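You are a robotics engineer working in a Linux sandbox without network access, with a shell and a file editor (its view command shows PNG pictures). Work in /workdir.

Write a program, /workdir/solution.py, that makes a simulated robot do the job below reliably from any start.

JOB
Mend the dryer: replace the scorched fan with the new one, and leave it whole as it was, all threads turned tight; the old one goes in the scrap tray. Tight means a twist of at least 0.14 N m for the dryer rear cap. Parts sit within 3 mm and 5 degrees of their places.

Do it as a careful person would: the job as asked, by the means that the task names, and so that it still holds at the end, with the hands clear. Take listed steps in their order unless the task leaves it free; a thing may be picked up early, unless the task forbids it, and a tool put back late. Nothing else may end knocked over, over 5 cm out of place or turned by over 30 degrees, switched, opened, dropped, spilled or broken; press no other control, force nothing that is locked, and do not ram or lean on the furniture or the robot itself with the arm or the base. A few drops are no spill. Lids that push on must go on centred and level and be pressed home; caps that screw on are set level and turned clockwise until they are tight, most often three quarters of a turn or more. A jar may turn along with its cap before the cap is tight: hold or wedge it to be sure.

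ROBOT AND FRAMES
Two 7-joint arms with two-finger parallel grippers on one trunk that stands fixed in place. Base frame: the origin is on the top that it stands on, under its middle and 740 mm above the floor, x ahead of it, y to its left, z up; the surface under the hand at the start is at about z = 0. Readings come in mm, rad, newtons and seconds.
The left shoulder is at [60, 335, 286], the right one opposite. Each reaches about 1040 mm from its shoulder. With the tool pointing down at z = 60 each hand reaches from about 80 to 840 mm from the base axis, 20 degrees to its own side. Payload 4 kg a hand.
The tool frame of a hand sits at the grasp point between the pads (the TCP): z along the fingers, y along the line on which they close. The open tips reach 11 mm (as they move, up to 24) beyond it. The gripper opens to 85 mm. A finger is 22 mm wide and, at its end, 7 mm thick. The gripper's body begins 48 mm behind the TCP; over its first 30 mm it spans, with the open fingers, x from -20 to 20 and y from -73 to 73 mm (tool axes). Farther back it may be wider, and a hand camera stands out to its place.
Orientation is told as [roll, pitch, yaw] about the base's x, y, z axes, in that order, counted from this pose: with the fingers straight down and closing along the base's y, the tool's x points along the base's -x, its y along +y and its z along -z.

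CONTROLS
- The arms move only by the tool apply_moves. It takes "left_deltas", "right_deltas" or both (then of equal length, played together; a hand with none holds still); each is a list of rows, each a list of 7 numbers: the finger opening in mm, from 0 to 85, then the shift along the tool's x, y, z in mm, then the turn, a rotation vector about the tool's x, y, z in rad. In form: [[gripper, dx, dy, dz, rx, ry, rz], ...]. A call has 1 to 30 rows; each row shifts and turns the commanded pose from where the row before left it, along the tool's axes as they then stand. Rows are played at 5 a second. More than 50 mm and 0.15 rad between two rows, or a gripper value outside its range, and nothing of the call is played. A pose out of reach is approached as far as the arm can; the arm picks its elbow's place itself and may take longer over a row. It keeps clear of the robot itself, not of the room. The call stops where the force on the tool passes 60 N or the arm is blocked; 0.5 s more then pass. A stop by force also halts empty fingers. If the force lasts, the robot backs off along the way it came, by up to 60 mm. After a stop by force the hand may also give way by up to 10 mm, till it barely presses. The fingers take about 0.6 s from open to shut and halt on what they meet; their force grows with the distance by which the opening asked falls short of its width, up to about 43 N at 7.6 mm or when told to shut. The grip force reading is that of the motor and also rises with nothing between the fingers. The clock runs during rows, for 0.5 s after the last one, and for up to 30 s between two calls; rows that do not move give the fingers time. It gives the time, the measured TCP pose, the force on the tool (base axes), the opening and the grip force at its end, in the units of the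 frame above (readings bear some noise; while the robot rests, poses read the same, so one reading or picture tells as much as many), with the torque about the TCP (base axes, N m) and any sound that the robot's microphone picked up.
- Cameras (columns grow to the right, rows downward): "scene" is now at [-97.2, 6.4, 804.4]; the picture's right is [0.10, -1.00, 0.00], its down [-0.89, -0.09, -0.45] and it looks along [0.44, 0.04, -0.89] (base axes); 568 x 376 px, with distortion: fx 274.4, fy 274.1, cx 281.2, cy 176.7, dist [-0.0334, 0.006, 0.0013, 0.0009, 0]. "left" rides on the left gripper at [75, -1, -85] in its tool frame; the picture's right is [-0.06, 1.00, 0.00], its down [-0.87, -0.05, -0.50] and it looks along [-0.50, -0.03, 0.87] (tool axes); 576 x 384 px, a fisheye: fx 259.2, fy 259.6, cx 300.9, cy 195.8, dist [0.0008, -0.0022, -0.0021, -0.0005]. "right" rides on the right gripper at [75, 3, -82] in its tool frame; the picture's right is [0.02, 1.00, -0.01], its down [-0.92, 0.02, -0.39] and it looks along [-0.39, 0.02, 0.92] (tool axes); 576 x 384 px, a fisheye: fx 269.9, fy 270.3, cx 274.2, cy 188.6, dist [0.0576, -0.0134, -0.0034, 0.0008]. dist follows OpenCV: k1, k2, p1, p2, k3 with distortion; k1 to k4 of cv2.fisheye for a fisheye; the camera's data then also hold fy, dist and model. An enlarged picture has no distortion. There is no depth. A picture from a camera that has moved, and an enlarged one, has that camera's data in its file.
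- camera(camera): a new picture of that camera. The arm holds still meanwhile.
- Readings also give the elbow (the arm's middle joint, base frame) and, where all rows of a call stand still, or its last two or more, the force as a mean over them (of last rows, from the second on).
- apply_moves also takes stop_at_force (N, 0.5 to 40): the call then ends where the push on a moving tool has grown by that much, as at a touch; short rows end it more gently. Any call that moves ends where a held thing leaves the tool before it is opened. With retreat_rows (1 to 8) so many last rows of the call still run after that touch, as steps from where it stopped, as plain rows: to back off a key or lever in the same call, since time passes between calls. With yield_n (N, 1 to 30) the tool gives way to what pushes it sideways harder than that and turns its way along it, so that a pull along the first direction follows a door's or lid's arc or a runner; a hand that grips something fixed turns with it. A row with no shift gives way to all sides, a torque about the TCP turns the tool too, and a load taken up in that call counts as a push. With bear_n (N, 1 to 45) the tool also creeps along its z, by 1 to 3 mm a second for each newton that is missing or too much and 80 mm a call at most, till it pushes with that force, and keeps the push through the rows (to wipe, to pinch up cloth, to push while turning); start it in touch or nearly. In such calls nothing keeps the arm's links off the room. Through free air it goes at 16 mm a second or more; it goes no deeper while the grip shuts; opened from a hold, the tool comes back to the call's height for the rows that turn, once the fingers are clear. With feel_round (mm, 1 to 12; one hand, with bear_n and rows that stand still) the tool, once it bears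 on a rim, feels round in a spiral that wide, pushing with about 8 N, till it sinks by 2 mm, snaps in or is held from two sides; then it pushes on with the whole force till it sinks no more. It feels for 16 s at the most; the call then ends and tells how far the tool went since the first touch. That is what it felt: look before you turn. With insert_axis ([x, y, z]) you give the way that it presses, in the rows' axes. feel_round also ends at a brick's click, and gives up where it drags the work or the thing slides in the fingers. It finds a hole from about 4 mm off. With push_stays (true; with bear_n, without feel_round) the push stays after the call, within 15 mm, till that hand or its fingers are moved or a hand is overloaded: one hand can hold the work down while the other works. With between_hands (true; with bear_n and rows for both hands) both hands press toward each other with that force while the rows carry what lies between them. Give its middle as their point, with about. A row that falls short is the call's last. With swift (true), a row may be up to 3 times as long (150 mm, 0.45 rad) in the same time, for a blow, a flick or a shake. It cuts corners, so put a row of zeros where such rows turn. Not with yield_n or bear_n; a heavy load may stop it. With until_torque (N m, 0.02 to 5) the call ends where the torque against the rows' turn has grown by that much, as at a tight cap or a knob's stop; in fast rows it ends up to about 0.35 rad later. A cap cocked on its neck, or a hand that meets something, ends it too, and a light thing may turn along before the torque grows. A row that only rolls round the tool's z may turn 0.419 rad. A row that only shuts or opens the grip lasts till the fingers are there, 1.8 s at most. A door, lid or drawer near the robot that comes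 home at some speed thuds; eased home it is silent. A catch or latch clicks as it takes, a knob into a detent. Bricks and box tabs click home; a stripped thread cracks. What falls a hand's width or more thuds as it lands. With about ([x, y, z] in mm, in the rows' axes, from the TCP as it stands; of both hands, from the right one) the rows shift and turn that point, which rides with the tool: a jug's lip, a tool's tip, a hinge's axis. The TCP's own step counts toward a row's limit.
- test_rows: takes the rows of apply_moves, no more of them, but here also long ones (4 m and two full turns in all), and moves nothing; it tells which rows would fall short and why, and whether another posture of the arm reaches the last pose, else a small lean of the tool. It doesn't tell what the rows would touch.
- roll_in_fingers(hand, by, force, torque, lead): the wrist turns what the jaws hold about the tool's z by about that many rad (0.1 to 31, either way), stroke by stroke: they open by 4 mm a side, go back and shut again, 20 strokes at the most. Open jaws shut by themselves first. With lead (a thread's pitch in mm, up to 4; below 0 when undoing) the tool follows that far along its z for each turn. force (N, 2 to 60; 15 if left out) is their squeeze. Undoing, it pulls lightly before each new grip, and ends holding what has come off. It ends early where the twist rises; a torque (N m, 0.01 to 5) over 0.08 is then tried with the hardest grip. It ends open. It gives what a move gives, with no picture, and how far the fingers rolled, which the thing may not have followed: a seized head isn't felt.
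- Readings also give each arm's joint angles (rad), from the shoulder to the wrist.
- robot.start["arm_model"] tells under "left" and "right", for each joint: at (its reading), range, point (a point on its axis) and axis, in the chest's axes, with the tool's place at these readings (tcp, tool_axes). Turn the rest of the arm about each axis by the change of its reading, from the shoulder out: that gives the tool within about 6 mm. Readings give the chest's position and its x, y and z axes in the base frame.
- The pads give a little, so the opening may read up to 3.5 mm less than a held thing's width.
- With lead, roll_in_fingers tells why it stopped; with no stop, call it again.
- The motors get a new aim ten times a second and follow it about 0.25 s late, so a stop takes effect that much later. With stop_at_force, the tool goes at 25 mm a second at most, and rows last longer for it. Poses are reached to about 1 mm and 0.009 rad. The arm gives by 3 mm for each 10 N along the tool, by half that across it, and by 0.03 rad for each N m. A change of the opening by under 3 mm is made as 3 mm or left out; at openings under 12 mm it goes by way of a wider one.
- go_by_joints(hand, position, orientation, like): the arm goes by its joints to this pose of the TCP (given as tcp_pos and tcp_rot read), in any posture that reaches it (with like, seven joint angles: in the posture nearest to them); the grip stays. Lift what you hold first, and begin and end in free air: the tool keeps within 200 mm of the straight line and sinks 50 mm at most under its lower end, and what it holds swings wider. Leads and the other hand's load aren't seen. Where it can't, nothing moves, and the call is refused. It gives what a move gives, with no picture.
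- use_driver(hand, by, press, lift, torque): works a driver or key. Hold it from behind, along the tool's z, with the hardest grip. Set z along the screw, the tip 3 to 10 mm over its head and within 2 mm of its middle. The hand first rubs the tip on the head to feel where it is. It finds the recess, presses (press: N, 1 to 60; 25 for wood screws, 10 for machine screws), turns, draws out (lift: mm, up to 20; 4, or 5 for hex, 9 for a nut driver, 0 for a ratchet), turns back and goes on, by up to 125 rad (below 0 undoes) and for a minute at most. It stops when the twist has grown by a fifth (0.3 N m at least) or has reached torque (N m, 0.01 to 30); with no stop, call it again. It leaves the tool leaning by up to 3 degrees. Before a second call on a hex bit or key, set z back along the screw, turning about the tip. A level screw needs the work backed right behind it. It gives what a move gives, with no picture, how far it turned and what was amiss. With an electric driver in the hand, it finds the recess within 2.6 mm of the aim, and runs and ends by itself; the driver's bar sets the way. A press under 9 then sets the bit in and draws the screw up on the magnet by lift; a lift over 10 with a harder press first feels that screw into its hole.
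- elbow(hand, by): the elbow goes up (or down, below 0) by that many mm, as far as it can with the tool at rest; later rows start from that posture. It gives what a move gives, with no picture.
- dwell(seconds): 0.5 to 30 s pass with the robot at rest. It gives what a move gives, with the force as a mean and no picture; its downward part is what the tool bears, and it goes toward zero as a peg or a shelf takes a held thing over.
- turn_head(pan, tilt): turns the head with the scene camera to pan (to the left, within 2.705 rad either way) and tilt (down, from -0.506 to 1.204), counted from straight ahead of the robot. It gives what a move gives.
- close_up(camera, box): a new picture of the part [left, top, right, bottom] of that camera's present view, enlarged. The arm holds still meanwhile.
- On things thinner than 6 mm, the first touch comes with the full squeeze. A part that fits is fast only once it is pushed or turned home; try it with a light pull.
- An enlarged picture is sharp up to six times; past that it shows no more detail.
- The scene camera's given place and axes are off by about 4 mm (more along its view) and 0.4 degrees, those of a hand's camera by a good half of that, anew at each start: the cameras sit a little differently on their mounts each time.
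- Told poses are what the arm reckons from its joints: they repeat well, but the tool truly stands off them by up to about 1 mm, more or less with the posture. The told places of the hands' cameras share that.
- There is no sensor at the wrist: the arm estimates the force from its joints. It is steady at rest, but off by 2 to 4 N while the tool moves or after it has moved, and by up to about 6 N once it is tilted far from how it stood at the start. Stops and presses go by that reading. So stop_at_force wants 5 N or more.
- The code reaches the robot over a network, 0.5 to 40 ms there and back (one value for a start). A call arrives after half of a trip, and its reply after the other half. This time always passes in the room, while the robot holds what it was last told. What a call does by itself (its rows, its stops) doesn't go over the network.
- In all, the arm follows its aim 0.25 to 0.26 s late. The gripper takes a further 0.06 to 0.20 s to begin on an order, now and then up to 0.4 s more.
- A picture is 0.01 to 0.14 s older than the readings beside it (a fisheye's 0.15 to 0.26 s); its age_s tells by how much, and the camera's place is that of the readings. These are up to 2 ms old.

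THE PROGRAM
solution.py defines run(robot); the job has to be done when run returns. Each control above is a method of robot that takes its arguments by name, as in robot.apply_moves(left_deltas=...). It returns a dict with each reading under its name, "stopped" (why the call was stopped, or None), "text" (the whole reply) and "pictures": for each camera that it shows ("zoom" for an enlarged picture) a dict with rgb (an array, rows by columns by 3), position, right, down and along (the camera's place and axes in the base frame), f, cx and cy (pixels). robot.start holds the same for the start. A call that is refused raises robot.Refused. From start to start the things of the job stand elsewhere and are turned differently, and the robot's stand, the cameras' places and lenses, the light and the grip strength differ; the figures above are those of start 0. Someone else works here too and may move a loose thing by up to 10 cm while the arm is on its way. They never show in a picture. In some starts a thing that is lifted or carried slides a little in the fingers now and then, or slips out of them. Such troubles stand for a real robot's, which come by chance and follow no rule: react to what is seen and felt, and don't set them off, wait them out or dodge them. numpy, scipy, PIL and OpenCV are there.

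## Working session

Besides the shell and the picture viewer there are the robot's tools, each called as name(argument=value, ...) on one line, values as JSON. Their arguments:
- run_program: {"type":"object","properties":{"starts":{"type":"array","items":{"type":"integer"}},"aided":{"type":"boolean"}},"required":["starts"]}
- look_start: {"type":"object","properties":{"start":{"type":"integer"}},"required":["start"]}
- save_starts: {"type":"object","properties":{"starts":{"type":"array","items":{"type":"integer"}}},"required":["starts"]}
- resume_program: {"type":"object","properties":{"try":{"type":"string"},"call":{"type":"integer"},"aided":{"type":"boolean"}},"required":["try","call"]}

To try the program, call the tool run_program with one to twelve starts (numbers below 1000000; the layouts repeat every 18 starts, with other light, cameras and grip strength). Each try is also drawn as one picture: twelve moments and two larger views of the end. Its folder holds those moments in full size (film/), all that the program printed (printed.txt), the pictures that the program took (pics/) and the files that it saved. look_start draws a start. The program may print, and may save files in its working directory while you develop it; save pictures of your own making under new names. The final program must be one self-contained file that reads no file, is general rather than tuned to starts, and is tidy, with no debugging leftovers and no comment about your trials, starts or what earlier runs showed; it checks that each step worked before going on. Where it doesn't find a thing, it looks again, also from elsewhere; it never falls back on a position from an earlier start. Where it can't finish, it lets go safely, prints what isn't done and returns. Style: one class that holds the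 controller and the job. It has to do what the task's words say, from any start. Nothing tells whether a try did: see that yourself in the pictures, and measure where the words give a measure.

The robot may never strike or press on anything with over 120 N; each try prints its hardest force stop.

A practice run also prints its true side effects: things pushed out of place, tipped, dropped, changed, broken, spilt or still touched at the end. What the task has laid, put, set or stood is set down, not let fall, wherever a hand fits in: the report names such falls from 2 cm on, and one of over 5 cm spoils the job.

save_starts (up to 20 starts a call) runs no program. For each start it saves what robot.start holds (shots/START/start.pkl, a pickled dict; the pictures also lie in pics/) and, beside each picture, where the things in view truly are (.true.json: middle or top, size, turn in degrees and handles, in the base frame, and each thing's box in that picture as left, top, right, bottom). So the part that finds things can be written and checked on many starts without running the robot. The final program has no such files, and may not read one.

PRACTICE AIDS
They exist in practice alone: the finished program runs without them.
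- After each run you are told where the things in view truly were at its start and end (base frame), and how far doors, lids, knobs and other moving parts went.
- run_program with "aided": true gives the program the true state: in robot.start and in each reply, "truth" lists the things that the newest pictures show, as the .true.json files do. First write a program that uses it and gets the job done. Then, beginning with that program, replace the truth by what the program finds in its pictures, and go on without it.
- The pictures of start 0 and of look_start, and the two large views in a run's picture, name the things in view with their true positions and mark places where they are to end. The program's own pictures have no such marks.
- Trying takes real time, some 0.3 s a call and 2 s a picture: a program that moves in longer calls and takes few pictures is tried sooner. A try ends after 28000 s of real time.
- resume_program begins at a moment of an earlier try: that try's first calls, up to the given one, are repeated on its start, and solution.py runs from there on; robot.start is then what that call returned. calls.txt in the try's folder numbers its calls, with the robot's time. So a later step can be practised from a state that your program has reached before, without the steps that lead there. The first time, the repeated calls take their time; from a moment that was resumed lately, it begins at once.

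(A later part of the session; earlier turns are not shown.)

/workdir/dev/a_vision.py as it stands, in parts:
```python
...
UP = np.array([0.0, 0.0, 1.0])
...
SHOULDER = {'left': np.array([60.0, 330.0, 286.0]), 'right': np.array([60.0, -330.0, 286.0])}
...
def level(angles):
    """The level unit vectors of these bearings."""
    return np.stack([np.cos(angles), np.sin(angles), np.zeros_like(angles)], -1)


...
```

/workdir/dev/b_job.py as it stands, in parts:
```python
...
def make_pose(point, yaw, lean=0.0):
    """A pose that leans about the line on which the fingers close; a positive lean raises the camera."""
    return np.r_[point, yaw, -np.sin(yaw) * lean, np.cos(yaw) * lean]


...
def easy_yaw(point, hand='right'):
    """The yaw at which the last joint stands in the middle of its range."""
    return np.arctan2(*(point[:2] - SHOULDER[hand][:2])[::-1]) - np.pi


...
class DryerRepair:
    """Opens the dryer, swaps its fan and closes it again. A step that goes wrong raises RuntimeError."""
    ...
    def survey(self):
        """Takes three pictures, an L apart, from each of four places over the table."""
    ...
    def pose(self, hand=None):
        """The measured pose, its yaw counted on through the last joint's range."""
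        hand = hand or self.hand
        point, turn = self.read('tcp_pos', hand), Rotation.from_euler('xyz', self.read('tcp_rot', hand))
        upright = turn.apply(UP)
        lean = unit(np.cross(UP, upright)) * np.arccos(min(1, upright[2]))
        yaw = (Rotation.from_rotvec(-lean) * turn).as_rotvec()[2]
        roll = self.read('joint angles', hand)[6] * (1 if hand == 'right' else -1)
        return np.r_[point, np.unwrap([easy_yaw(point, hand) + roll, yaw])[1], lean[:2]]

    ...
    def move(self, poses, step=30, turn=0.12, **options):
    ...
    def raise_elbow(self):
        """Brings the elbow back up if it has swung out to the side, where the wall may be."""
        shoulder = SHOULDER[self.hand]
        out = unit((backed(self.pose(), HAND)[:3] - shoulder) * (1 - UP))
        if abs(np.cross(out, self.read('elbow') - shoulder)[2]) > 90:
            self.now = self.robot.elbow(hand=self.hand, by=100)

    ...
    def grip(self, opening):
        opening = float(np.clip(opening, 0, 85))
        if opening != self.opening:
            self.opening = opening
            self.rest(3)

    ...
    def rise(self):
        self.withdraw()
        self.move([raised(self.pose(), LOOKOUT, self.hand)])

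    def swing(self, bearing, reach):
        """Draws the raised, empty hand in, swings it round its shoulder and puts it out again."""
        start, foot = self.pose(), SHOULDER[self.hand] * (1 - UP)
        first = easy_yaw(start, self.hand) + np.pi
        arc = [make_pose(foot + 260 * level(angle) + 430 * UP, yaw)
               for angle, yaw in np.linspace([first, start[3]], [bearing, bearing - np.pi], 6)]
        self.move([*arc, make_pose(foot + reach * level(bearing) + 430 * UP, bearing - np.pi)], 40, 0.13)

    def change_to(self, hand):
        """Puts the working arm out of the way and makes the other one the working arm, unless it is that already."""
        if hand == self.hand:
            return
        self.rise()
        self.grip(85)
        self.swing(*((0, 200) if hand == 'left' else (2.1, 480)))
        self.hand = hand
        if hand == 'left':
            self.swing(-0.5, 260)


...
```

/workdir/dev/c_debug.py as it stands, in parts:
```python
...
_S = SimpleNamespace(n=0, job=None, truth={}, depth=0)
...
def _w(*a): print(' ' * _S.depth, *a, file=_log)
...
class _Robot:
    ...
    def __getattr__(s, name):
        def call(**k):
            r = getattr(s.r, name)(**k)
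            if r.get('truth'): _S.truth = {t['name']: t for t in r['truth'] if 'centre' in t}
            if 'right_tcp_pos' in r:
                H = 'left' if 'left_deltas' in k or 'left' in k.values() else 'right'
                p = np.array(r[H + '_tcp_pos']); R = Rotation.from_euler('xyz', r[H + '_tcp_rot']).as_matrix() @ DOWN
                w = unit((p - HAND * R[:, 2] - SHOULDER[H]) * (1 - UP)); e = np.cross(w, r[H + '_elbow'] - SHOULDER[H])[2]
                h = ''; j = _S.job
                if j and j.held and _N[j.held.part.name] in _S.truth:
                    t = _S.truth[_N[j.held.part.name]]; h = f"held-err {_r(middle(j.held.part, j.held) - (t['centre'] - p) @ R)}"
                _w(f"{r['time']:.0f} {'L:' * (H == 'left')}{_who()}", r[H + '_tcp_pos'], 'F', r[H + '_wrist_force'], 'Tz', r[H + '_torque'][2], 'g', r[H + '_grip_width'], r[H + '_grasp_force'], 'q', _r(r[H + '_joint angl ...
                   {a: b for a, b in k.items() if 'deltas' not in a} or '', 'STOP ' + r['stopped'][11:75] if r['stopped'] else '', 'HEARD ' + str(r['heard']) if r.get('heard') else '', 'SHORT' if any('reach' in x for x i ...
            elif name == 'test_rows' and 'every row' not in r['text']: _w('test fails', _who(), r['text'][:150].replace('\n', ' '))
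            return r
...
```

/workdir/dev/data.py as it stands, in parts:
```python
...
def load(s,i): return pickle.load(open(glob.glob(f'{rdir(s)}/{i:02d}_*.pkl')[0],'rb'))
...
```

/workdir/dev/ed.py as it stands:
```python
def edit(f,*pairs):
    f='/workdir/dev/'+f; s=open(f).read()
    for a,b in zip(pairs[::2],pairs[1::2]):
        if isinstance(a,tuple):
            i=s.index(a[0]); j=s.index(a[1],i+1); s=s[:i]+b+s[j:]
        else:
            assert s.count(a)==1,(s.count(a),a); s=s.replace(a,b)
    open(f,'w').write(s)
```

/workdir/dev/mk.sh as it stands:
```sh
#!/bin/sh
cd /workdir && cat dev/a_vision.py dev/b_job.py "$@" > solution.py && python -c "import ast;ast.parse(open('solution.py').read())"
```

```bash
cd /workdir && ls shots | tr '\n' ' '; cat > dev/t28.py <<'EOF'
import pickle, glob, numpy as np
for f in sorted(glob.glob('shots/*/start.pkl'), key=lambda s:int(s.split('/')[1])):
    s = pickle.load(open(f,'rb'))
    print(f.split('/')[1], 'L', s['left_tcp_pos'], s['left_tcp_rot'][2], np.round(s['left_joint angles'],2).tolist(), 'R', s['right_tcp_pos'], np.round(s['right_joint angles'],2).tolist())
EOF
python dev/t28.py; for s in 102 103 107; do head -c 700 runs/038_start$s/printed.txt | head -1; cat runs/038_start$s/log.txt; done; grep -h "L:.*swing" runs/03[0-6]*/log.txt | cut -c1-200 | head -40
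```

```text
0 1 10 11 12 13 14 15 16 17 18 19 2 20 21 22 23 24 25 26 27 28 29 3 30 31 32 33 34 35 36 4 5 54 6 7 8 9 0 L [378.3, 499.9, 411.2] 0.0 [-0.09, 0.11, 0.47, 1.42, -0.05, 1.63, -2.59] R [374.9, 34.2, 361.6] [0.86, 0.41, 0.01, 1.17, -0.0, 1.57, 2.29]
1 L [341.2, 308.4, 405.8] 0.0 [1.33, -0.22, 1.0, 1.64, 0.19, 1.62, 2.8] R [459.3, -23.8, 364.4] [0.57, 0.47, -0.15, 1.06, 0.07, 1.61, 2.44]
2 L [379.8, 389.0, 451.9] 0.0 [-0.03, 0.03, 0.16, 1.36, -0.0, 1.75, -2.95] R [369.8, -68.3, 431.8] [0.68, 0.23, -0.02, 1.2, 0.0, 1.72, 2.44]
3 L [333.9, 315.4, 403.1] 0.0 [1.67, -0.44, 1.04, 1.66, 0.38, 1.71, 2.52] R [375.9, -12.2, 399.1] [0.79, 0.32, 0.01, 1.17, -0.0, 1.65, 2.36]
4 L [285.5, 245.0, 442.8] 0.002 [0.97, -0.21, 0.45, 1.58, 0.09, 1.74, 2.63] R [375.4, -20.3, 408.8] [0.77, 0.31, -0.0, 1.16, 0.0, 1.67, 2.37]
5 L [383.9, 384.4, 425.4] 0.004 [-0.18, 0.04, -0.01, 1.44, -0.0, 1.66, -2.97] R [376.0, -16.7, 442.9] [0.78, 0.33, 0.01, 1.02, -0.0, 1.79, 2.37]
6 L [393.8, 238.7, 365.5] 0.002 [2.25, -0.53, 1.36, 1.62, 0.52, 1.63, 2.26] R [369.8, -69.9, 429.6] [0.68, 0.22, -0.02, 1.21, 0.0, 1.71, 2.44]
7 L [328.3, 184.2, 379.8] 0.0 [0.49, -0.02, 0.0, 1.65, 0.0, 1.52, 2.65] R [453.3, -80.0, 334.5] [0.33, 0.4, -0.36, 1.3, 0.14, 1.47, 2.46]
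8 L [418.6, 466.6, 397.9] 0.0 [0.34, 0.2, 0.91, 1.41, -0.16, 1.61, -2.59] R [375.8, 13.8, 396.3] [0.83, 0.37, 0.0, 1.11, -0.0, 1.66, 2.32]
9 L [369.3, 72.7, 401.3] 0.002 [0.66, 0.21, -0.04, 1.32, 0.01, 1.61, 2.44] R [405.7, -215.8, 366.6] [-0.48, 0.24, -1.01, 1.51, 0.2, 1.5, 2.62]
10 L [389.7, 490.9, 413.8] 0.0 [0.13, 0.13, 0.7, 1.4, -0.09, 1.64, -2.58] R [374.6, 32.5, 353.6] [0.85, 0.4, -0.0, 1.2, 0.0, 1.54, 2.29]
11 L [386.9, 480.2, 386.1] 0.001 [0.03, 0.11, 0.53, 1.5, -0.06, 1.55, -2.64] R [376.3, 5.4, 351.3] [0.83, 0.36, 0.03, 1.28, -0.01, 1.51, 2.34]
12 L [318.6, 200.3, 437.1] -0.004 [0.62, -0.06, 0.15, 1.5, 0.01, 1.7, 2.67] R [453.6, -74.0, 412.4] [0.46, 0.4, -0.2, 1.03, 0.08, 1.72, 2.51]
13 L [459.0, 290.6, 371.5] 0.003 [2.31, -0.62, 1.5, 1.44, 0.62, 1.71, 2.42] R [365.6, -88.2, 392.2] [0.63, 0.18, -0.04, 1.38, 0.01, 1.58, 2.47]
14 L [350.0, 138.5, 449.3] -0.002 [0.55, 0.09, -0.03, 1.31, 0.0, 1.74, 2.56] R [329.1, -183.4, 471.4] [0.51, 0.0, 0.02, 1.33, 0.0, 1.81, 2.64]
15 L [358.8, 112.8, 418.0] 0.002 [0.43, 0.14, -0.23, 1.35, 0.03, 1.65, 2.48] R [367.0, -277.4, 394.2] [2.08, -0.57, 1.15, 1.61, 0.53, 1.76, 2.26]
16 L [324.2, 191.0, 389.0] 0.0 [0.56, -0.04, 0.07, 1.64, 0.0, 1.55, 2.66] R [355.6, -122.0, 440.9] [0.59, 0.12, -0.02, 1.3, 0.0, 1.72, 2.53]
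17 L [394.8, 236.5, 374.0] -0.004 [-0.78, 0.33, -1.43, 1.54, 0.33, 1.56, 2.5] R [366.0, -87.3, 329.4] [0.42, 0.21, -0.31, 1.56, 0.07, 1.38, 2.4]
18 L [321.5, 438.1, 458.8] -0.007 [-0.58, -0.05, -0.16, 1.42, -0.01, 1.77, -2.72] R [375.6, 4.6, 371.8] [0.82, 0.35, 0.01, 1.22, -0.0, 1.57, 2.34]
19 L [438.1, 452.4, 377.3] 0.0 [-0.05, 0.2, 0.34, 1.42, -0.07, 1.54, -2.75] R [372.9, -52.0, 452.9] [0.71, 0.27, -0.01, 1.07, 0.0, 1.8, 2.41]
20 L [328.6, 321.9, 420.8] 0.0 [1.88, -0.61, 0.94, 1.62, 0.51, 1.87, 2.28] R [374.4, -37.8, 408.2] [0.76, 0.28, 0.02, 1.21, -0.01, 1.66, 2.4]
21 L [468.4, 464.4, 371.6] 0.0 [0.05, 0.29, 0.52, 1.34, -0.14, 1.55, -2.68] R [375.7, -12.5, 335.5] [0.79, 0.33, 0.01, 1.37, -0.0, 1.44, 2.36]
22 L [287.2, 243.1, 442.2] -0.002 [0.9, -0.19, 0.4, 1.58, 0.08, 1.74, 2.66] R [375.2, -23.8, 381.4] [0.76, 0.3, -0.0, 1.26, 0.0, 1.58, 2.37]
23 L [382.6, 386.3, 428.5] 0.002 [1.23, 0.2, 1.73, 1.46, -0.2, 1.7, -2.67] R [376.1, -8.2, 363.4] [0.79, 0.33, 0.0, 1.27, -0.0, 1.54, 2.35]
24 L [325.8, 189.8, 452.5] 0.002 [0.39, -0.02, -0.09, 1.41, -0.0, 1.75, 2.66] R [366.7, -83.1, 381.3] [0.48, 0.2, -0.24, 1.4, 0.04, 1.55, 2.42]
25 L [388.5, 246.4, 383.1] 0.002 [-0.83, 0.49, -1.69, 1.53, 0.49, 1.66, 2.31] R [432.2, -157.9, 334.4] [-0.14, 0.33, -0.8, 1.48, 0.24, 1.44, 2.48]
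26 L [349.8, 463.7, 439.9] 0.0 [-0.28, 0.01, 0.16, 1.42, -0.0, 1.71, -2.7] R [374.3, 41.3, 408.8] [0.87, 0.43, 0.0, 0.98, -0.0, 1.73, 2.28]
27 L [363.0, 98.5, 424.1] -0.002 [0.54, 0.17, -0.14, 1.3, 0.02, 1.68, 2.47] R [325.0, -190.3, 451.7] [0.52, -0.03, 0.04, 1.42, 0.0, 1.74, 2.66]
28 L [381.9, 497.5, 380.8] 0.0 [-0.06, 0.11, 0.5, 1.51, -0.06, 1.53, -2.59] R [376.6, -2.5, 353.0] [0.81, 0.34, 0.01, 1.29, -0.0, 1.51, 2.34]
29 L [244.0, 286.3, 479.9] 0.0 [1.19, -0.36, 0.51, 1.53, 0.19, 1.92, 2.5] R [374.9, 34.6, 444.0] [0.86, 0.44, 0.0, 0.85, -0.0, 1.85, 2.29]
30 L [372.8, 269.2, 392.8] 0.0 [1.98, -0.39, 1.3, 1.6, 0.38, 1.64, 2.48] R [375.5, -17.1, 344.6] [0.77, 0.32, -0.01, 1.35, 0.0, 1.47, 2.36]
31 L [326.3, 187.5, 464.5] 0.0 [0.68, -0.02, 0.19, 1.37, 0.0, 1.79, 2.65] R [356.8, -118.7, 452.0] [0.55, 0.13, -0.09, 1.25, 0.01, 1.76, 2.51]
32 L [362.1, 102.8, 451.7] -0.001 [0.6, 0.17, -0.06, 1.21, 0.01, 1.76, 2.49] R [332.1, -176.6, 474.6] [0.53, 0.02, 0.03, 1.3, 0.0, 1.82, 2.63]
33 L [436.5, 145.8, 357.2] 0.002 [0.03, 0.31, -0.6, 1.39, 0.17, 1.5, 2.52] R [385.5, -249.6, 365.4] [2.11, -0.39, 1.43, 1.65, 0.38, 1.55, 2.45]
34 L [416.6, 194.3, 363.0] 0.002 [-0.08, 0.2, -0.56, 1.48, 0.11, 1.48, 2.67] R [434.9, -147.9, 357.1] [0.01, 0.31, -0.62, 1.39, 0.18, 1.5, 2.52]
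35 L [471.2, 271.2, 354.0] 0.0 [-0.58, 0.44, -1.14, 1.4, 0.4, 1.55, 2.62] R [361.6, -101.9, 387.1] [0.35, 0.17, -0.37, 1.42, 0.06, 1.56, 2.43]
36 L [256.6, 274.4, 463.4] 0.0 [1.65, -0.46, 0.68, 1.58, 0.3, 1.92, 2.23] R [374.6, 33.0, 401.0] [0.85, 0.41, -0.01, 1.03, 0.0, 1.7, 2.29]
54 L [317.3, 440.9, 445.0] -0.002 [-1.01, -0.07, -0.54, 1.47, -0.04, 1.73, -2.67] R [372.4, 54.1, 337.9] [0.91, 0.44, 0.04, 1.18, -0.02, 1.51, 2.27]
{'left_tcp_pos': [367.3, 277.0, 380.2], 'left_tcp_rot': [0.0, 0.0, 0.0], 'left_joint angles': [-1.105, 0.344, -1.691, 1.602, 0.34, 1.583, 2.55], 'left_elbow': [110.0, 457.1, 684.0], 'right_tcp_pos': [366.1, -87.9, 391.5], 'right_tcp_rot': [0.0, -0.001, 0.0], 'right_joint angles': [0.635, 0.182, -0.04, 1.386, 0.007, 1.574, 2.468], 'right_elbow': [124.0, -290.1, 700.0]}
 1 L:change_to/rise [367.3, 277.0, 380.2] F [0.0, 0.0, 0.0] Tz 0.0 g 85.2 0.1 q [0.3, 1.6, 2.6] e134     
 7 L:change_to/swing [142.6, 573.2, 430.3] F [-0.4, 0.9, 0.5] Tz 0.17 g 85.2 0.1 q [0.3, 1.8, 0.6] e152     
 11 L:change_to/swing [-63.7, 558.9, 429.4] F [0.2, 1.6, 1.6] Tz 0.15 g 85.2 0.0 q [0.6, 2.1, -1.1] e252    SHORT 
{'left_tcp_pos': [364.5, 280.1, 405.6], 'left_tcp_rot': [0.002, 0.0, -0.002], 'left_joint angles': [-0.915, 0.632, -1.976, 1.532, 0.599, 1.838, 2.176], 'left_elbow': [196.9, 532.1, 628.9], 'right_tcp_pos': [357.7, -117.7, 451.8], 'right_tcp_rot': [0.0, 0.0, 0.0], 'right_joint angles': [0.572, 0.138, -0.054, 1.246, 0.007, 1.758, 2.519], 'right_elbow': [111.0, -304.1, 703.0]}
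 1 L:change_to/rise [364.4, 280.1, 405.6] F [0.1, 0.1, -0.2] Tz 0.03 g 85.2 0.1 q [0.6, 1.8, 2.2] e222     
 7 L:change_to/swing [142.0, 573.2, 430.0] F [1.8, 0.6, 0.0] Tz 0.05 g 85.2 0.0 q [0.4, 1.8, 0.5] e183     
 11 L:change_to/swing [-63.9, 558.8, 429.1] F [1.2, -0.2, -0.1] Tz 0.1 g 85.2 0.0 q [0.6, 2.1, -1.1] e252    SHORT 
{'left_tcp_pos': [447.8, 308.3, 352.3], 'left_tcp_rot': [0.0, -0.002, 0.0], 'left_joint angles': [-0.766, 0.386, -1.196, 1.485, 0.36, 1.511, 2.717], 'left_elbow': [164.2, 443.0, 678.1], 'right_tcp_pos': [367.6, -80.3, 393.7], 'right_tcp_rot': [0.0, 0.0, 0.0], 'right_joint angles': [0.67, 0.195, -0.01, 1.36, 0.002, 1.587, 2.461], 'right_elbow': [128.0, -283.1, 699.0]}
 1 L:change_to/rise/withdraw [447.5, 308.2, 380.7] F [1.2, 0.4, 1.1] Tz -0.03 g 85.1 0.0 q [0.3, 1.6, 2.7] e115     
 2 L:change_to/rise [447.6, 308.3, 380.3] F [1.3, 0.4, 1.1] Tz -0.04 g 85.1 0.0 q [0.3, 1.6, 2.7] e115     
 9 L:change_to/swing [155.0, 569.2, 430.2] F [2.3, -0.4, 0.8] Tz -0.15 g 85.1 0.0 q [0.3, 1.7, 0.9] e141     
 14 L:change_to/swing [-60.9, 557.2, 430.6] F [0.1, 1.2, 1.6] Tz -0.2 g 85.1 0.0 q [0.6, 2.1, -1.1] e252    SHORT 
  8 L:get_ready/change_to/swing [145.1, 572.4, 429.4] F [-0.1, 0.0, -0.3] Tz 0.0 g 85.1 0.0 q [0.3, 1.8, 0.6] e160     
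  13 L:get_ready/change_to/swing [-181.4, 745.1, 430.8] F [0.7, -2.2, 0.5] Tz -0.14 g 85.1 0.0 q [0.6, 1.9, -0.4] e116     
    322 L:approach/change_to/swing [288.1, 204.9, 429.9] F [0.3, 0.4, -0.6] Tz -0.04 g 85.1 0.1 q [-0.0, 1.7, 0.0] e-2     
    370 L:locate/lookouts/change_to/swing [-90.5, 585.2, 432.3] F [1.0, -1.6, -0.5] Tz 0.0 g 84.8 0.1 q [0.4, 1.8, -0.5] e154     
    372 L:locate/lookouts/change_to/swing [-181.8, 745.3, 429.9] F [0.5, -1.3, 0.0] Tz 0.06 g 84.8 0.0 q [0.7, 1.9, -0.4] e122     
  7 L:get_ready/change_to/swing [172.0, 561.2, 430.0] F [-0.4, -1.0, 0.2] Tz -0.1 g 85.2 0.0 q [0.1, 1.7, 0.8] e70     
  14 L:get_ready/change_to/swing [-181.1, 744.7, 431.2] F [-1.1, -1.8, -0.8] Tz -0.09 g 85.2 0.0 q [-0.5, 1.9, 0.4] e-103     
  8 L:get_ready/change_to/swing [199.7, 548.7, 429.7] F [0.1, 1.5, -0.7] Tz 0.07 g 85.3 0.0 q [0.1, 1.7, 0.9] e48     
  14 L:get_ready/change_to/swing [-180.0, 746.4, 430.0] F [-0.4, -0.1, -1.8] Tz 0.0 g 85.3 0.0 q [-0.5, 1.9, 0.3] e-96     
  8 L:get_ready/change_to/swing [204.0, 539.5, 429.8] F [-0.8, -0.7, 0.4] Tz 0.21 g 85.2 0.1 q [0.0, 1.7, 1.2] e9     
  15 L:get_ready/change_to/swing [-181.2, 744.1, 431.6] F [-0.8, -0.3, 1.1] Tz 0.1 g 85.2 0.1 q [-0.2, 1.8, 0.2] e-49     
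  8 L:get_ready/change_to/swing [145.4, 572.5, 429.8] F [0.4, 0.3, -0.4] Tz 0.06 g 85.1 0.0 q [0.3, 1.8, 0.6] e160     
  13 L:get_ready/change_to/swing [-181.8, 745.4, 429.7] F [0.7, -1.7, 0.4] Tz -0.16 g 85.1 0.0 q [0.6, 1.9, -0.4] e116     
    343 L:approach/change_to/swing [287.3, 205.2, 430.3] F [0.2, -0.9, 1.1] Tz -0.01 g 85.1 0.1 q [-0.0, 1.7, 0.0] e-5     
    405 L:locate/lookouts/change_to/swing [18.4, 574.5, 431.6] F [1.6, 0.0, 0.3] Tz 0.07 g 85.1 0.1 q [0.3, 1.8, -0.5] e158     
    407 L:locate/lookouts/change_to/swing [-182.8, 744.7, 430.7] F [-0.1, 0.3, 1.2] Tz 0.0 g 85.1 0.1 q [0.7, 1.9, -0.4] e127     
  7 L:get_ready/change_to/swing [171.8, 560.3, 429.7] F [-0.4, -1.2, -0.1] Tz -0.12 g 85.2 0.0 q [0.1, 1.7, 0.8] e70     
  14 L:get_ready/change_to/swing [-180.7, 746.0, 431.7] F [-1.1, -0.9, -1.2] Tz -0.14 g 85.2 0.0 q [-0.5, 1.9, 0.4] e-105     
  8 L:get_ready/change_to/swing [184.5, 554.1, 430.3] F [-0.9, 1.0, -0.7] Tz -0.11 g 85.2 0.0 q [0.0, 1.7, 1.2] e11     
  14 L:get_ready/change_to/swing [-181.2, 745.8, 429.4] F [-0.5, -0.7, 0.2] Tz -0.1 g 85.2 0.0 q [-0.2, 1.8, 0.2] e-48     
  10 L:get_ready/change_to/swing [174.5, 557.8, 430.2] F [1.0, 0.6, -2.5] Tz 0.1 g 85.3 0.1 q [0.0, 1.7, 1.3] e22     
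  17 L:get_ready/change_to/swing [-182.7, 742.9, 433.5] F [0.7, -1.8, -1.4] Tz -0.25 g 85.3 0.1 q [-0.3, 1.8, 0.2] e-55     
    297 L:approach/change_to/swing [294.3, 231.4, 429.3] F [0.3, 1.2, -0.2] Tz -0.01 g 85.3 0.1 q [-0.1, 1.7, 0.2] e-49     
    298 L:approach/change_to/swing [287.5, 205.7, 430.2] F [0.0, 0.3, -2.4] Tz -0.1 g 85.3 0.1 q [-0.1, 1.7, 0.2] e-49     
  360 L:locate_tray/lookouts/change_to/swing [152.7, 558.8, 428.4] F [0.0, 0.2, -0.1] Tz -0.07 g 85.3 0.1 q [0.3, 1.7, -0.4] e137     
  364 L:locate_tray/lookouts/change_to/swing [-181.4, 745.6, 433.5] F [0.2, -0.3, -1.2] Tz -0.01 g 85.3 0.1 q [0.8, 2.0, -0.5] e137     
  7 L:get_ready/change_to/swing [152.3, 570.0, 430.3] F [0.3, -1.4, -0.7] Tz -0.02 g 85.3 0.0 q [0.3, 1.8, 0.6] e161     
  13 L:get_ready/change_to/swing [-181.0, 745.6, 431.4] F [1.1, -0.3, 0.9] Tz 0.05 g 85.3 0.1 q [0.6, 1.9, -0.4] e117     
  8 L:get_ready/change_to/swing [134.2, 579.4, 430.8] F [1.2, 0.3, -1.1] Tz 0.18 g 85.2 0.0 q [0.3, 1.8, 0.7] e167     
  14 L:get_ready/change_to/swing [-181.0, 745.6, 429.8] F [0.1, -1.2, -0.4] Tz -0.11 g 85.2 0.1 q [0.6, 1.9, -0.4] e114     
    282 L:approach/change_to/swing [288.3, 204.8, 430.6] F [-1.2, 0.7, -0.2] Tz 0.09 g 85.2 0.0 q [-0.0, 1.7, 0.0] e-4     
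  354 L:locate_tray/lookouts/change_to/swing [2.4, 566.8, 429.3] F [1.0, -0.7, -1.6] Tz -0.09 g 85.2 0.1 q [0.4, 1.9, -0.9] e221     
  356 L:locate_tray/lookouts/change_to/swing [-182.7, 744.2, 430.7] F [-0.5, -0.2, -1.8] Tz -0.01 g 85.2 0.1 q [0.8, 2.0, -0.5] e138     
  8 L:get_ready/change_to/swing [134.9, 578.9, 429.6] F [1.4, 0.5, -1.0] Tz 0.2 g 85.2 0.0 q [0.3, 1.8, 0.7] e167     
  14 L:get_ready/change_to/swing [-182.6, 743.9, 431.4] F [0.3, -1.4, -0.4] Tz -0.1 g 85.2 0.0 q [0.6, 1.9, -0.4] e113     
  8 L:get_ready/change_to/swing [115.4, 579.6, 430.0] F [-0.3, -0.1, 0.3] Tz 0.04 g 85.1 0.1 q [0.2, 1.7, 0.7] e124     
  13 L:get_ready/change_to/swing [-182.1, 745.1, 431.2] F [-0.5, -0.1, 0.9] Tz -0.08 g 85.1 0.0 q [-0.6, 1.9, 0.4] e-108     
    487 L:approach/change_to/swing [287.5, 205.2, 430.2] F [0.6, 0.3, -1.3] Tz -0.1 g 85.1 0.1 q [-0.0, 1.7, 0.1] e-13     
    545 L:locate/lookouts/change_to/swing [94.6, 588.8, 429.5] F [1.5, -0.2, -0.9] Tz -0.01 g 85.1 0.1 q [0.2, 1.7, -0.4] e83     
    548 L:locate/lookouts/change_to/swing [-182.4, 745.1, 430.1] F [1.4, 0.4, -1.4] Tz -0.05 g 85.1 0.1 q [0.6, 1.9, -0.4] e116     
```

```bash
cd /workdir && cp dev/a_vision.py dev/a_vision_v3.py && cp dev/b_job.py dev/b_job_v3.py && grep -l go_by_joints dev/*.py; grep -h "< map_room" runs/03[0-6]*/log.txt | awk '{print $3,$4}' | sort -n | uniq | tr '\n' ';'
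cat > /tmp/e.py <<'EOF'
from ed import edit
edit('b_job.py', ("    def swing(self, bearing, reach):", "    def change_to(self, hand):"), '''    def swing(self, bearing, reach):
        """Draws the raised, empty hand in, swings it round its shoulder with the elbow up and puts it out again."""
        start, foot = self.pose(), SHOULDER[self.hand] * (1 - UP)
        first = easy_yaw(start, self.hand) + np.pi
        self.move([make_pose(foot + 260 * level(first) + 430 * UP, start[3])])
        for angle, out in [*product(np.linspace(first, bearing, 3), [260]), (bearing, reach)]:
            self.now = self.robot.go_by_joints(
                hand=self.hand, position=(foot + out * level(angle) + 430 * UP).tolist(),
                orientation=[0, 0, float(angle % (2 * np.pi) - np.pi)],
                like=[float(SENSE[self.hand] * angle), 0, 0, 1.5, 0, 1.7, 0])

''', "[6] * (1 if hand == 'right' else -1)", "[6] * SENSE[hand]")
edit('a_vision.py', "MAST = ", "SENSE = {'left': -1, 'right': 1}  # the way that an arm's first and last joints count\nMAST = ")
EOF
PYTHONPATH=dev python /tmp/e.py
cat > dev/p20.py <<'EOF'

def run(robot):
    job = _S.job = DryerRepair(_Robot(robot))
    def q(): _w('Q', job.now['left_joint angles'], job.now['right_joint angles'])
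    q()
    try:
        job.change_to('right'); q()
        job.survey(); q()
        job.change_to('left'); q()
        job.change_to('right'); q()
    except Exception as e:
        _w(traceback.format_exc()[-600:]); _w(job.now['text'])
EOF
dev/mk.sh dev/c_debug.py dev/p20.py
```

```text
(-10, -510,;(-10, -695,;(-11, -570,;(-11, -635,;(-12, -630,;(-14, -570,;(-2, -695,;(-3, -570,;(-3, -575,;(-34, -585,;(-35, -540,;(-36, -535,;(-36, -570,;(-38, -560,;(-39, -570,;(-42, -555,;(-42, -560,;(-8, -545,;(-8, -550,;(-8, -565,;(-9, -505,;(-9, -695,;(0, -685,;(14, -580,;(14, -585,;(5, -555,;(6, -550,;(7, -575,;(8, -705,;(9, -605,;(9, -700,;
```

run_program(starts=[102,103,107,13,15,33,9], aided=true)

```text
start 102: the program ran to its end; ended at 80 s after 59 calls; force stops 0; side effects: none; picture: runs/039_start102/film.png
truly, at the start (base frame, mm): new fan middle [137.0, -53.0, 4.0], turned -143.0 degrees; dryer rear cap middle [167.0, 136.0, 168.0], turned -85.0 degrees; scrap tray top [148.0, -172.0, -3.0], turned -85.0 degrees; dryer repair leaflet middle [344.0, 407.0, 121.0], turned -99.0 degrees; comb nozzle box middle [472.0, -266.0, 48.0], turned -57.0 degrees
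truly, at the end (base frame, mm): new fan middle [137.0, -53.0, 4.0], turned -143.0 degrees; dryer rear cap middle [167.0, 136.0, 168.0], turned -85.0 degrees; scrap tray top [148.0, -172.0, -3.0], turned -85.0 degrees; comb nozzle box middle [472.0, -266.0, 48.0], turned -57.0 degrees; diffuser nozzle box middle [511.0, -399.0, 64.0], turned -74.0 degrees

start 103: the program ran to its end; ended at 79 s after 59 calls; force stops 0; side effects: none; picture: runs/039_start103/film.png
truly, at the start (base frame, mm): new fan middle [218.0, 108.0, 3.0], turned 32.0 degrees; dryer rear cap middle [312.0, 146.0, 164.0], turned 46.0 degrees; scrap tray top [222.0, -160.0, -3.0], turned -107.0 degrees; dryer repair leaflet middle [462.0, 441.0, 136.0], turned -82.0 degrees
truly, at the end (base frame, mm): new fan middle [218.0, 108.0, 3.0], turned 32.0 degrees; dryer rear cap middle [312.0, 146.0, 164.0], turned 46.0 degrees; scrap tray top [222.0, -160.0, -3.0], turned -107.0 degrees

start 107: the program ran to its end; ended at 83 s after 60 calls; force stops 0; side effects: none; picture: runs/039_start107/film.png
truly, at the start (base frame, mm): new fan middle [271.0, 199.0, 7.0], turned 27.0 degrees; dryer rear cap middle [191.0, 93.0, 159.0], turned -77.0 degrees; scrap tray top [191.0, -235.0, 2.0], turned -88.0 degrees; dryer repair leaflet middle [292.0, 481.0, 126.0], turned -68.0 degrees; comb nozzle box middle [542.0, -280.0, 33.0], turned -146.0 degrees
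truly, at the end (base frame, mm): new fan middle [271.0, 199.0, 7.0], turned 27.0 degrees; dryer rear cap middle [191.0, 93.0, 159.0], turned -77.0 degrees; scrap tray top [191.0, -235.0, 2.0], turned -88.0 degrees; scrap tray middle [191.0, -235.0, 12.0], turned -88.0 degrees

start 13: the program ran to its end; ended at 81 s after 59 calls; force stops 0; side effects: none; picture: runs/039_start13/film.png
truly, at the start (base frame, mm): new fan middle [217.0, 108.0, 3.0], turned 32.0 degrees; dryer rear cap middle [312.0, 147.0, 164.0], turned 46.0 degrees; scrap tray top [222.0, -160.0, -3.0], turned -107.0 degrees; dryer repair leaflet middle [462.0, 441.0, 136.0], turned -82.0 degrees; scrap tray middle [222.0, -160.0, 6.0], turned -107.0 degrees
truly, at the end (base frame, mm): new fan middle [217.0, 108.0, 3.0], turned 32.0 degrees; dryer rear cap middle [312.0, 147.0, 164.0], turned 46.0 degrees; scrap tray top [222.0, -160.0, -3.0], turned -107.0 degrees

start 15: the program ran to its end; ended at 85 s after 59 calls; force stops 0; side effects: none; picture: runs/039_start15/film.png
truly, at the start (base frame, mm): new fan middle [252.0, 133.0, 7.0], turned -63.0 degrees; dryer rear cap middle [205.0, 9.0, 166.0], turned 163.0 degrees; scrap tray top [6.0, -192.0, 1.0], turned -113.0 degrees; dryer repair leaflet middle [505.0, 93.0, 120.0], turned -119.0 degrees; comb nozzle box middle [215.0, -485.0, 44.0], turned -166.0 degrees
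truly, at the end (base frame, mm): new fan middle [252.0, 133.0, 7.0], turned -63.0 degrees; dryer rear cap middle [205.0, 9.0, 166.0], turned 163.0 degrees; scrap tray top [6.0, -192.0, 1.0], turned -113.0 degrees; comb nozzle box middle [215.0, -485.0, 44.0], turned -166.0 degrees

start 33: the program ran to its end; ended at 88 s after 60 calls; force stops 0; side effects: none; picture: runs/039_start33/film.png
truly, at the start (base frame, mm): new fan middle [252.0, 133.0, 7.0], turned -63.0 degrees; dryer rear cap middle [205.0, 9.0, 166.0], turned 163.0 degrees; scrap tray top [6.0, -192.0, 1.0], turned -113.0 degrees; dryer repair leaflet middle [505.0, 93.0, 120.0], turned -119.0 degrees; comb nozzle box middle [214.0, -485.0, 44.0], turned -166.0 degrees
truly, at the end (base frame, mm): new fan middle [252.0, 133.0, 7.0], turned -63.0 degrees; dryer rear cap middle [205.0, 9.0, 166.0], turned 163.0 degrees; scrap tray top [6.0, -192.0, 1.0], turned -113.0 degrees; comb nozzle box middle [214.0, -485.0, 44.0], turned -166.0 degrees

start 9: the program ran to its end; ended at 83 s after 59 calls; force stops 0; side effects: none; picture: runs/039_start9/film.png
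truly, at the start (base frame, mm): new fan middle [358.0, 101.0, 9.0], turned 80.0 degrees; dryer rear cap middle [269.0, 27.0, 172.0], turned -123.0 degrees; scrap tray top [34.0, -183.0, 3.0], turned -124.0 degrees; dryer repair leaflet middle [550.0, 69.0, 130.0], turned -125.0 degrees; comb nozzle box middle [288.0, -460.0, 53.0], turned -137.0 degrees
truly, at the end (base frame, mm): new fan middle [358.0, 101.0, 9.0], turned 80.0 degrees; dryer rear cap middle [269.0, 27.0, 172.0], turned -123.0 degrees; scrap tray top [34.0, -183.0, 3.0], turned -124.0 degrees; comb nozzle box middle [288.0, -460.0, 53.0], turned -137.0 degrees
```

```bash
cd /workdir && for s in 103 13; do grep -v "survey" runs/039_start$s/log.txt | sed -e "s/{'hand.*//" | cut -c1-170; done; for s in 102 107 15 33 9; do grep -E "^ Q|SHORT|STOP|Error|Refus" runs/039_start$s/log.txt | cut -c1-170; done
```

```text
 Q [-0.915, 0.632, -1.976, 1.532, 0.599, 1.838, 2.176] [0.572, 0.138, -0.054, 1.246, 0.007, 1.758, 2.519]
 1 L:change_to/rise [364.4, 280.1, 405.6] F [0.2, 0.1, -0.1] Tz 0.03 g 85.2 0.1 q [0.6, 1.8, 2.2] e222     
 2 L:change_to/swing [316.4, 288.0, 430.3] F [1.3, 0.0, 1.1] Tz 0.06 g 85.2 0.0 q [0.5, 1.9, 2.1] e226     
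 9 L:change_to/swing [316.4, 288.0, 430.2] F [2.1, 0.3, -0.6] Tz 0.14 g 85.2 0.0 q [-0.0, 1.7, 0.0] e-0 
 12 L:change_to/swing [207.8, 544.4, 429.9] F [2.3, -0.4, 0.8] Tz 0.14 g 85.2 0.2 q [-0.0, 1.7, 0.0] e4 
 16 L:change_to/swing [-71.9, 554.4, 429.7] F [2.8, 0.9, 0.5] Tz 0.06 g 85.2 0.1 q [0.0, 1.7, 0.0] e5 
 18 L:change_to/swing [-182.3, 744.8, 429.8] F [1.8, 0.3, 1.0] Tz 0.18 g 85.2 0.0 q [-0.0, 1.8, 0.0] e-1 
 Q [-2.058, 0.428, 0.086, 0.916, -0.037, 1.801, 0.03] [0.571, 0.138, -0.056, 1.248, 0.009, 1.758, 2.519]
 Q [-2.058, 0.426, 0.087, 0.918, -0.037, 1.799, 0.03] [1.11, -0.023, -0.047, 1.648, -0.003, 1.513, 0.412]
 46 change_to/rise [179.7, -50.1, 380.2] F [0.9, -1.6, 0.0] Tz 0.05 g 85.2 0.1 q [-0.0, 1.5, 0.4] e-4     
 48 change_to/swing [163.2, -91.3, 429.9] F [0.1, -0.4, -1.0] Tz 0.1 g 85.2 0.0 q [-0.0, 1.7, 0.4] e-2     
 50 change_to/swing [162.4, -91.0, 429.5] F [0.3, -0.4, 0.1] Tz -0.19 g 85.2 0.1 q [-0.0, 1.7, 0.0] e1 
 52 change_to/swing [276.9, -187.0, 429.5] F [-0.9, 1.2, -0.9] Tz -0.03 g 85.2 0.1 q [-0.0, 1.7, 0.0] e-4 
 54 change_to/swing [319.9, -330.0, 429.9] F [0.4, 0.7, 1.0] Tz 0.04 g 85.2 0.0 q [-0.0, 1.7, 0.0] e-1 
 55 change_to/swing [259.2, -330.4, 429.8] F [1.3, -0.3, 0.5] Tz -0.02 g 85.2 0.0 q [-0.0, 1.7, 0.0] e5 
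 57 L:change_to/swing [-70.4, 554.4, 429.1] F [1.3, 0.3, 0.7] Tz 0.09 g 85.2 0.0 q [0.0, 1.7, -0.0] e7     
 58 L:change_to/swing [-71.1, 554.7, 430.3] F [1.4, 0.2, 0.5] Tz 0.09 g 85.2 0.2 q [-0.0, 1.7, 0.0] e3 
 62 L:change_to/swing [241.4, 516.6, 430.0] F [1.1, 0.2, 0.7] Tz 0.06 g 85.2 0.0 q [-0.0, 1.7, 0.0] e-2 
 66 L:change_to/swing [288.1, 205.5, 429.8] F [1.6, 0.2, 0.1] Tz 0.11 g 85.2 0.2 q [-0.0, 1.7, 0.0] e-1 
 67 L:change_to/swing [288.1, 205.6, 429.7] F [1.6, 0.1, 0.2] Tz 0.11 g 85.2 0.0 q [-0.0, 1.7, 0.0] e-2 
 Q [0.37, -0.124, -0.106, 1.578, -0.01, 1.684, 0.024] [-0.093, -0.267, -0.054, 1.684, -0.014, 1.721, 0.038]
 68 L:change_to/rise [288.1, 205.6, 429.7] F [1.6, 0.1, 0.2] Tz 0.11 g 85.2 0.0 q [-0.0, 1.7, 0.0] e-2     
 68 L:change_to/swing [288.3, 205.7, 429.7] F [2.1, 0.4, -0.5] Tz 0.18 g 85.2 0.0 q [-0.0, 1.7, 0.0] e-1     
 69 L:change_to/swing [288.2, 205.6, 429.7] F [2.1, 0.4, -0.4] Tz 0.18 g 85.2 0.1 q [-0.0, 1.7, 0.0] e-1 
 73 L:change_to/swing [241.3, 516.9, 429.6] F [3.1, -0.5, -0.2] Tz 0.18 g 85.2 0.0 q [-0.0, 1.7, 0.0] e2 
 77 L:change_to/swing [-71.5, 554.2, 429.5] F [2.2, 0.2, 0.9] Tz 0.07 g 85.2 0.2 q [-0.0, 1.7, 0.0] e4 
 79 L:change_to/swing [-182.2, 744.9, 429.7] F [1.8, -0.7, -0.2] Tz 0.15 g 85.2 0.1 q [-0.0, 1.8, 0.0] e0 
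 Q [-2.07, 0.429, 0.065, 0.913, -0.03, 1.805, 0.024] [-0.093, -0.267, -0.054, 1.684, -0.014, 1.721, 0.038]
 Q [2.307, -0.62, 1.503, 1.443, 0.625, 1.714, 2.419] [0.632, 0.18, -0.044, 1.384, 0.007, 1.576, 2.468]
 1 L:change_to/rise [459.2, 290.6, 379.8] F [-1.0, 0.2, -1.1] Tz -0.16 g 85.2 0.1 q [0.6, 1.7, 2.4] e183     
 2 L:change_to/swing [318.5, 304.4, 430.0] F [-1.0, -0.7, -0.1] Tz -0.21 g 85.2 0.0 q [0.4, 1.8, 2.3] e202     
 10 L:change_to/swing [318.9, 304.0, 429.5] F [0.6, 0.7, 0.1] Tz 0.04 g 85.2 0.0 q [0.0, 1.7, -0.0] e5 
 14 L:change_to/swing [200.2, 548.7, 430.0] F [0.9, -1.9, -0.3] Tz 0.06 g 85.2 0.0 q [-0.0, 1.7, 0.0] e5 
 17 L:change_to/swing [-71.0, 554.3, 430.4] F [0.4, -0.3, -2.5] Tz 0.05 g 85.2 0.1 q [-0.0, 1.7, 0.0] e3 
 19 L:change_to/swing [-181.9, 744.1, 429.9] F [-0.5, 1.5, -2.6] Tz -0.03 g 85.2 0.1 q [-0.0, 1.8, 0.0] e2 
 Q [-2.079, 0.424, 0.049, 0.922, -0.023, 1.798, 0.017] [0.632, 0.18, -0.044, 1.384, 0.007, 1.576, 2.468]
 Q [-2.079, 0.424, 0.049, 0.922, -0.023, 1.798, 0.019] [1.157, -0.024, -0.003, 1.649, 0.0, 1.511, 0.414]
 48 change_to/rise [180.2, -49.8, 380.1] F [1.1, -0.6, 0.3] Tz 0.19 g 85.2 0.0 q [0.0, 1.5, 0.4] e-6     
 49 change_to/swing [162.4, -91.4, 431.0] F [1.5, -1.2, -0.2] Tz 0.11 g 85.2 0.1 q [-0.0, 1.7, 0.4] e-4     
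 51 change_to/swing [162.2, -91.0, 430.2] F [0.7, 0.2, 0.2] Tz 0.38 g 85.2 0.1 q [-0.0, 1.7, 0.0] e-2 
 53 change_to/swing [277.0, -186.6, 429.5] F [0.9, -1.6, 1.4] Tz 0.2 g 85.2 0.0 q [-0.0, 1.7, 0.0] e-2 
 55 change_to/swing [320.3, -330.2, 429.6] F [0.3, 2.1, 1.0] Tz 0.37 g 85.2 0.1 q [-0.0, 1.7, 0.0] e-1 
 56 change_to/swing [259.1, -330.0, 429.9] F [1.3, 0.0, 0.8] Tz 0.33 g 85.2 0.1 q [-0.0, 1.7, 0.0] e5 
 59 L:change_to/swing [-71.0, 554.5, 429.8] F [0.6, 1.5, 0.3] Tz -0.08 g 85.2 0.0 q [0.0, 1.7, -0.0] e10     
 60 L:change_to/swing [-71.4, 554.9, 429.8] F [0.1, 1.3, 0.7] Tz -0.09 g 85.2 0.0 q [-0.0, 1.7, 0.0] e5 
 64 L:change_to/swing [241.4, 515.8, 429.6] F [0.1, 1.2, -0.6] Tz -0.01 g 85.2 0.0 q [-0.0, 1.7, 0.0] e-1 
 68 L:change_to/swing [287.9, 205.5, 430.1] F [0.6, 0.2, -0.6] Tz 0.07 g 85.2 0.0 q [-0.0, 1.7, 0.0] e0 
 68 L:change_to/swing [288.0, 205.6, 430.1] F [0.5, 0.3, -0.6] Tz 0.06 g 85.2 0.1 q [-0.0, 1.7, 0.0] e0 
 Q [0.396, -0.124, -0.077, 1.578, -0.014, 1.686, 0.021] [-0.089, -0.265, -0.051, 1.684, -0.016, 1.723, 0.035]
 69 L:change_to/rise [288.0, 205.6, 430.1] F [0.5, 0.3, -0.6] Tz 0.06 g 85.2 0.0 q [-0.0, 1.7, 0.0] e0     
 70 L:change_to/swing [288.9, 205.0, 430.1] F [-0.6, -0.5, -1.4] Tz 0.08 g 85.2 0.0 q [-0.0, 1.7, 0.0] e0     
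 71 L:change_to/swing [287.8, 205.3, 429.9] F [-1.3, 0.1, -2.0] Tz 0.05 g 85.2 0.1 q [-0.0, 1.7, 0.0] e-0 
 75 L:change_to/swing [241.0, 516.6, 430.0] F [-0.4, -1.6, -1.1] Tz -0.08 g 85.2 0.1 q [-0.0, 1.7, 0.0] e1 
 79 L:change_to/swing [-71.6, 554.1, 430.1] F [0.0, 1.1, -1.3] Tz -0.06 g 85.2 0.1 q [-0.0, 1.7, 0.0] e5 
 81 L:change_to/swing [-182.4, 744.3, 429.5] F [0.7, 0.1, 0.1] Tz -0.07 g 85.2 0.0 q [-0.0, 1.8, 0.0] e-0 
 Q [-2.065, 0.422, 0.073, 0.927, -0.033, 1.792, 0.03] [-0.089, -0.265, -0.051, 1.684, -0.016, 1.723, 0.035]
 Q [-1.105, 0.344, -1.691, 1.602, 0.34, 1.583, 2.55] [0.635, 0.182, -0.04, 1.386, 0.007, 1.574, 2.468]
 Q [-2.073, 0.426, 0.061, 0.92, -0.03, 1.799, 0.021] [0.635, 0.182, -0.04, 1.386, 0.007, 1.573, 2.468]
 Q [-2.073, 0.424, 0.061, 0.922, -0.031, 1.798, 0.023] [1.145, -0.021, -0.017, 1.644, 0.002, 1.518, 0.407]
 Q [0.433, -0.124, -0.052, 1.58, -0.003, 1.686, 0.009] [-0.096, -0.264, -0.056, 1.682, -0.017, 1.724, 0.042]
 Q [-2.061, 0.424, 0.082, 0.923, -0.038, 1.796, 0.026] [-0.096, -0.264, -0.056, 1.682, -0.017, 1.724, 0.042]
 Q [-0.766, 0.386, -1.196, 1.485, 0.36, 1.511, 2.717] [0.67, 0.195, -0.01, 1.36, 0.002, 1.587, 2.461]
 Q [-2.07, 0.426, 0.063, 0.922, -0.026, 1.798, 0.017] [0.67, 0.195, -0.01, 1.36, 0.002, 1.587, 2.461]
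 Q [-2.07, 0.424, 0.063, 0.922, -0.026, 1.796, 0.017] [1.189, -0.017, 0.024, 1.642, 0.003, 1.522, 0.403]
 Q [0.391, -0.119, -0.087, 1.574, -0.01, 1.689, 0.019] [-0.086, -0.262, -0.049, 1.682, -0.014, 1.724, 0.035]
 Q [-2.059, 0.428, 0.08, 0.918, -0.035, 1.801, 0.024] [-0.086, -0.262, -0.049, 1.682, -0.014, 1.724, 0.035]
 Q [0.431, 0.143, -0.234, 1.353, 0.033, 1.649, 2.48] [2.079, -0.569, 1.154, 1.614, 0.529, 1.756, 2.255]
 Q [-2.075, 0.429, 0.056, 0.915, -0.024, 1.805, 0.019] [2.079, -0.569, 1.154, 1.614, 0.529, 1.754, 2.255]
 Q [-2.075, 0.428, 0.056, 0.918, -0.024, 1.803, 0.019] [2.583, 0.407, 1.995, 1.672, -0.37, 1.642, 0.995]
 Q [0.356, -0.122, -0.113, 1.578, -0.014, 1.686, 0.033] [0.007, -0.265, 0.012, 1.684, 0.0, 1.724, 0.005]
 Q [-2.07, 0.428, 0.061, 0.916, -0.024, 1.801, 0.021] [0.007, -0.265, 0.012, 1.684, 0.0, 1.724, 0.005]
 Q [0.03, 0.307, -0.595, 1.386, 0.169, 1.497, 2.525] [2.108, -0.389, 1.431, 1.646, 0.384, 1.553, 2.447]
 Q [-2.075, 0.424, 0.052, 0.922, -0.021, 1.798, 0.017] [2.108, -0.389, 1.431, 1.646, 0.384, 1.553, 2.447]
 Q [-2.075, 0.424, 0.052, 0.922, -0.023, 1.798, 0.017] [2.583, 0.41, 2.007, 1.676, -0.379, 1.642, 0.998]
 Q [0.38, -0.124, -0.093, 1.578, -0.012, 1.684, 0.021] [-0.08, -0.267, -0.047, 1.686, -0.012, 1.721, 0.033]
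 Q [-2.066, 0.429, 0.07, 0.915, -0.031, 1.805, 0.023] [-0.08, -0.267, -0.047, 1.686, -0.012, 1.721, 0.033]
 Q [0.658, 0.209, -0.042, 1.318, 0.009, 1.611, 2.442] [-0.48, 0.236, -1.009, 1.513, 0.197, 1.503, 2.616]
 Q [-2.056, 0.424, 0.087, 0.923, -0.037, 1.796, 0.024] [-0.482, 0.236, -1.009, 1.513, 0.197, 1.503, 2.616]
 Q [-2.056, 0.422, 0.087, 0.925, -0.038, 1.794, 0.026] [0.396, 0.0, -0.756, 1.627, 0.0, 1.517, 0.428]
 Q [0.393, -0.122, -0.087, 1.576, -0.007, 1.688, 0.017] [-0.031, -0.265, -0.017, 1.686, -0.002, 1.723, 0.014]
 Q [-2.077, 0.428, 0.049, 0.916, -0.021, 1.801, 0.017] [-0.031, -0.265, -0.017, 1.686, -0.002, 1.723, 0.014]
```

```bash
cd /workdir && cat > /tmp/e.py <<'EOF'
from ed import edit
edit('b_job.py', ("    def swing(self, bearing, reach):", "\n\ndef run(robot):"), '''    def swing(self, bearing, reach):
        """Draws the raised, empty hand in, swings it round its shoulder with the elbow up and puts it out again."""
        self.raise_elbow()
        start, foot = self.pose(), SHOULDER[self.hand] * (1 - UP)
        first = easy_yaw(start, self.hand) + np.pi
        self.move([make_pose(foot + 200 * level(first) + 420 * UP, start[3])])
        for angle, out in ((first, 200), (bearing, 200), (bearing, reach)):
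            self.now = self.robot.go_by_joints(
                hand=self.hand, position=(foot + out * level(angle) + 420 * UP).tolist(),
                orientation=[0, 0, float(angle % (2 * np.pi) - np.pi)],
                like=[float(SENSE[self.hand] * angle), -0.25, 0, 1.7, 0, 1.7, 0])

    def change_to(self, hand):
        """Puts the working arm out of the way and makes the other one the working arm, unless it is that already."""
        if hand == self.hand:
            return
        self.rise()
        self.grip(85)
        self.swing(*((0, 200) if hand == 'left' else (2.1, 480)))
        self.hand = hand
        self.swing(0.6 * SENSE[hand], 330)
''')
EOF
PYTHONPATH=dev python /tmp/e.py; sed -i "s/_r(r\[H + '_joint angles'\]\[4:\])/_r(r[H + '_joint angles'])/" dev/c_debug.py; dev/mk.sh dev/c_debug.py; tail -c 9000 dev/b_job.py | tail -8
```

```text
        self.grip(85)
        self.swing(*((0, 200) if hand == 'left' else (2.1, 480)))
        self.hand = hand
        self.swing(0.6 * SENSE[hand], 330)


def run(robot):
    DryerRepair(robot).run()
```

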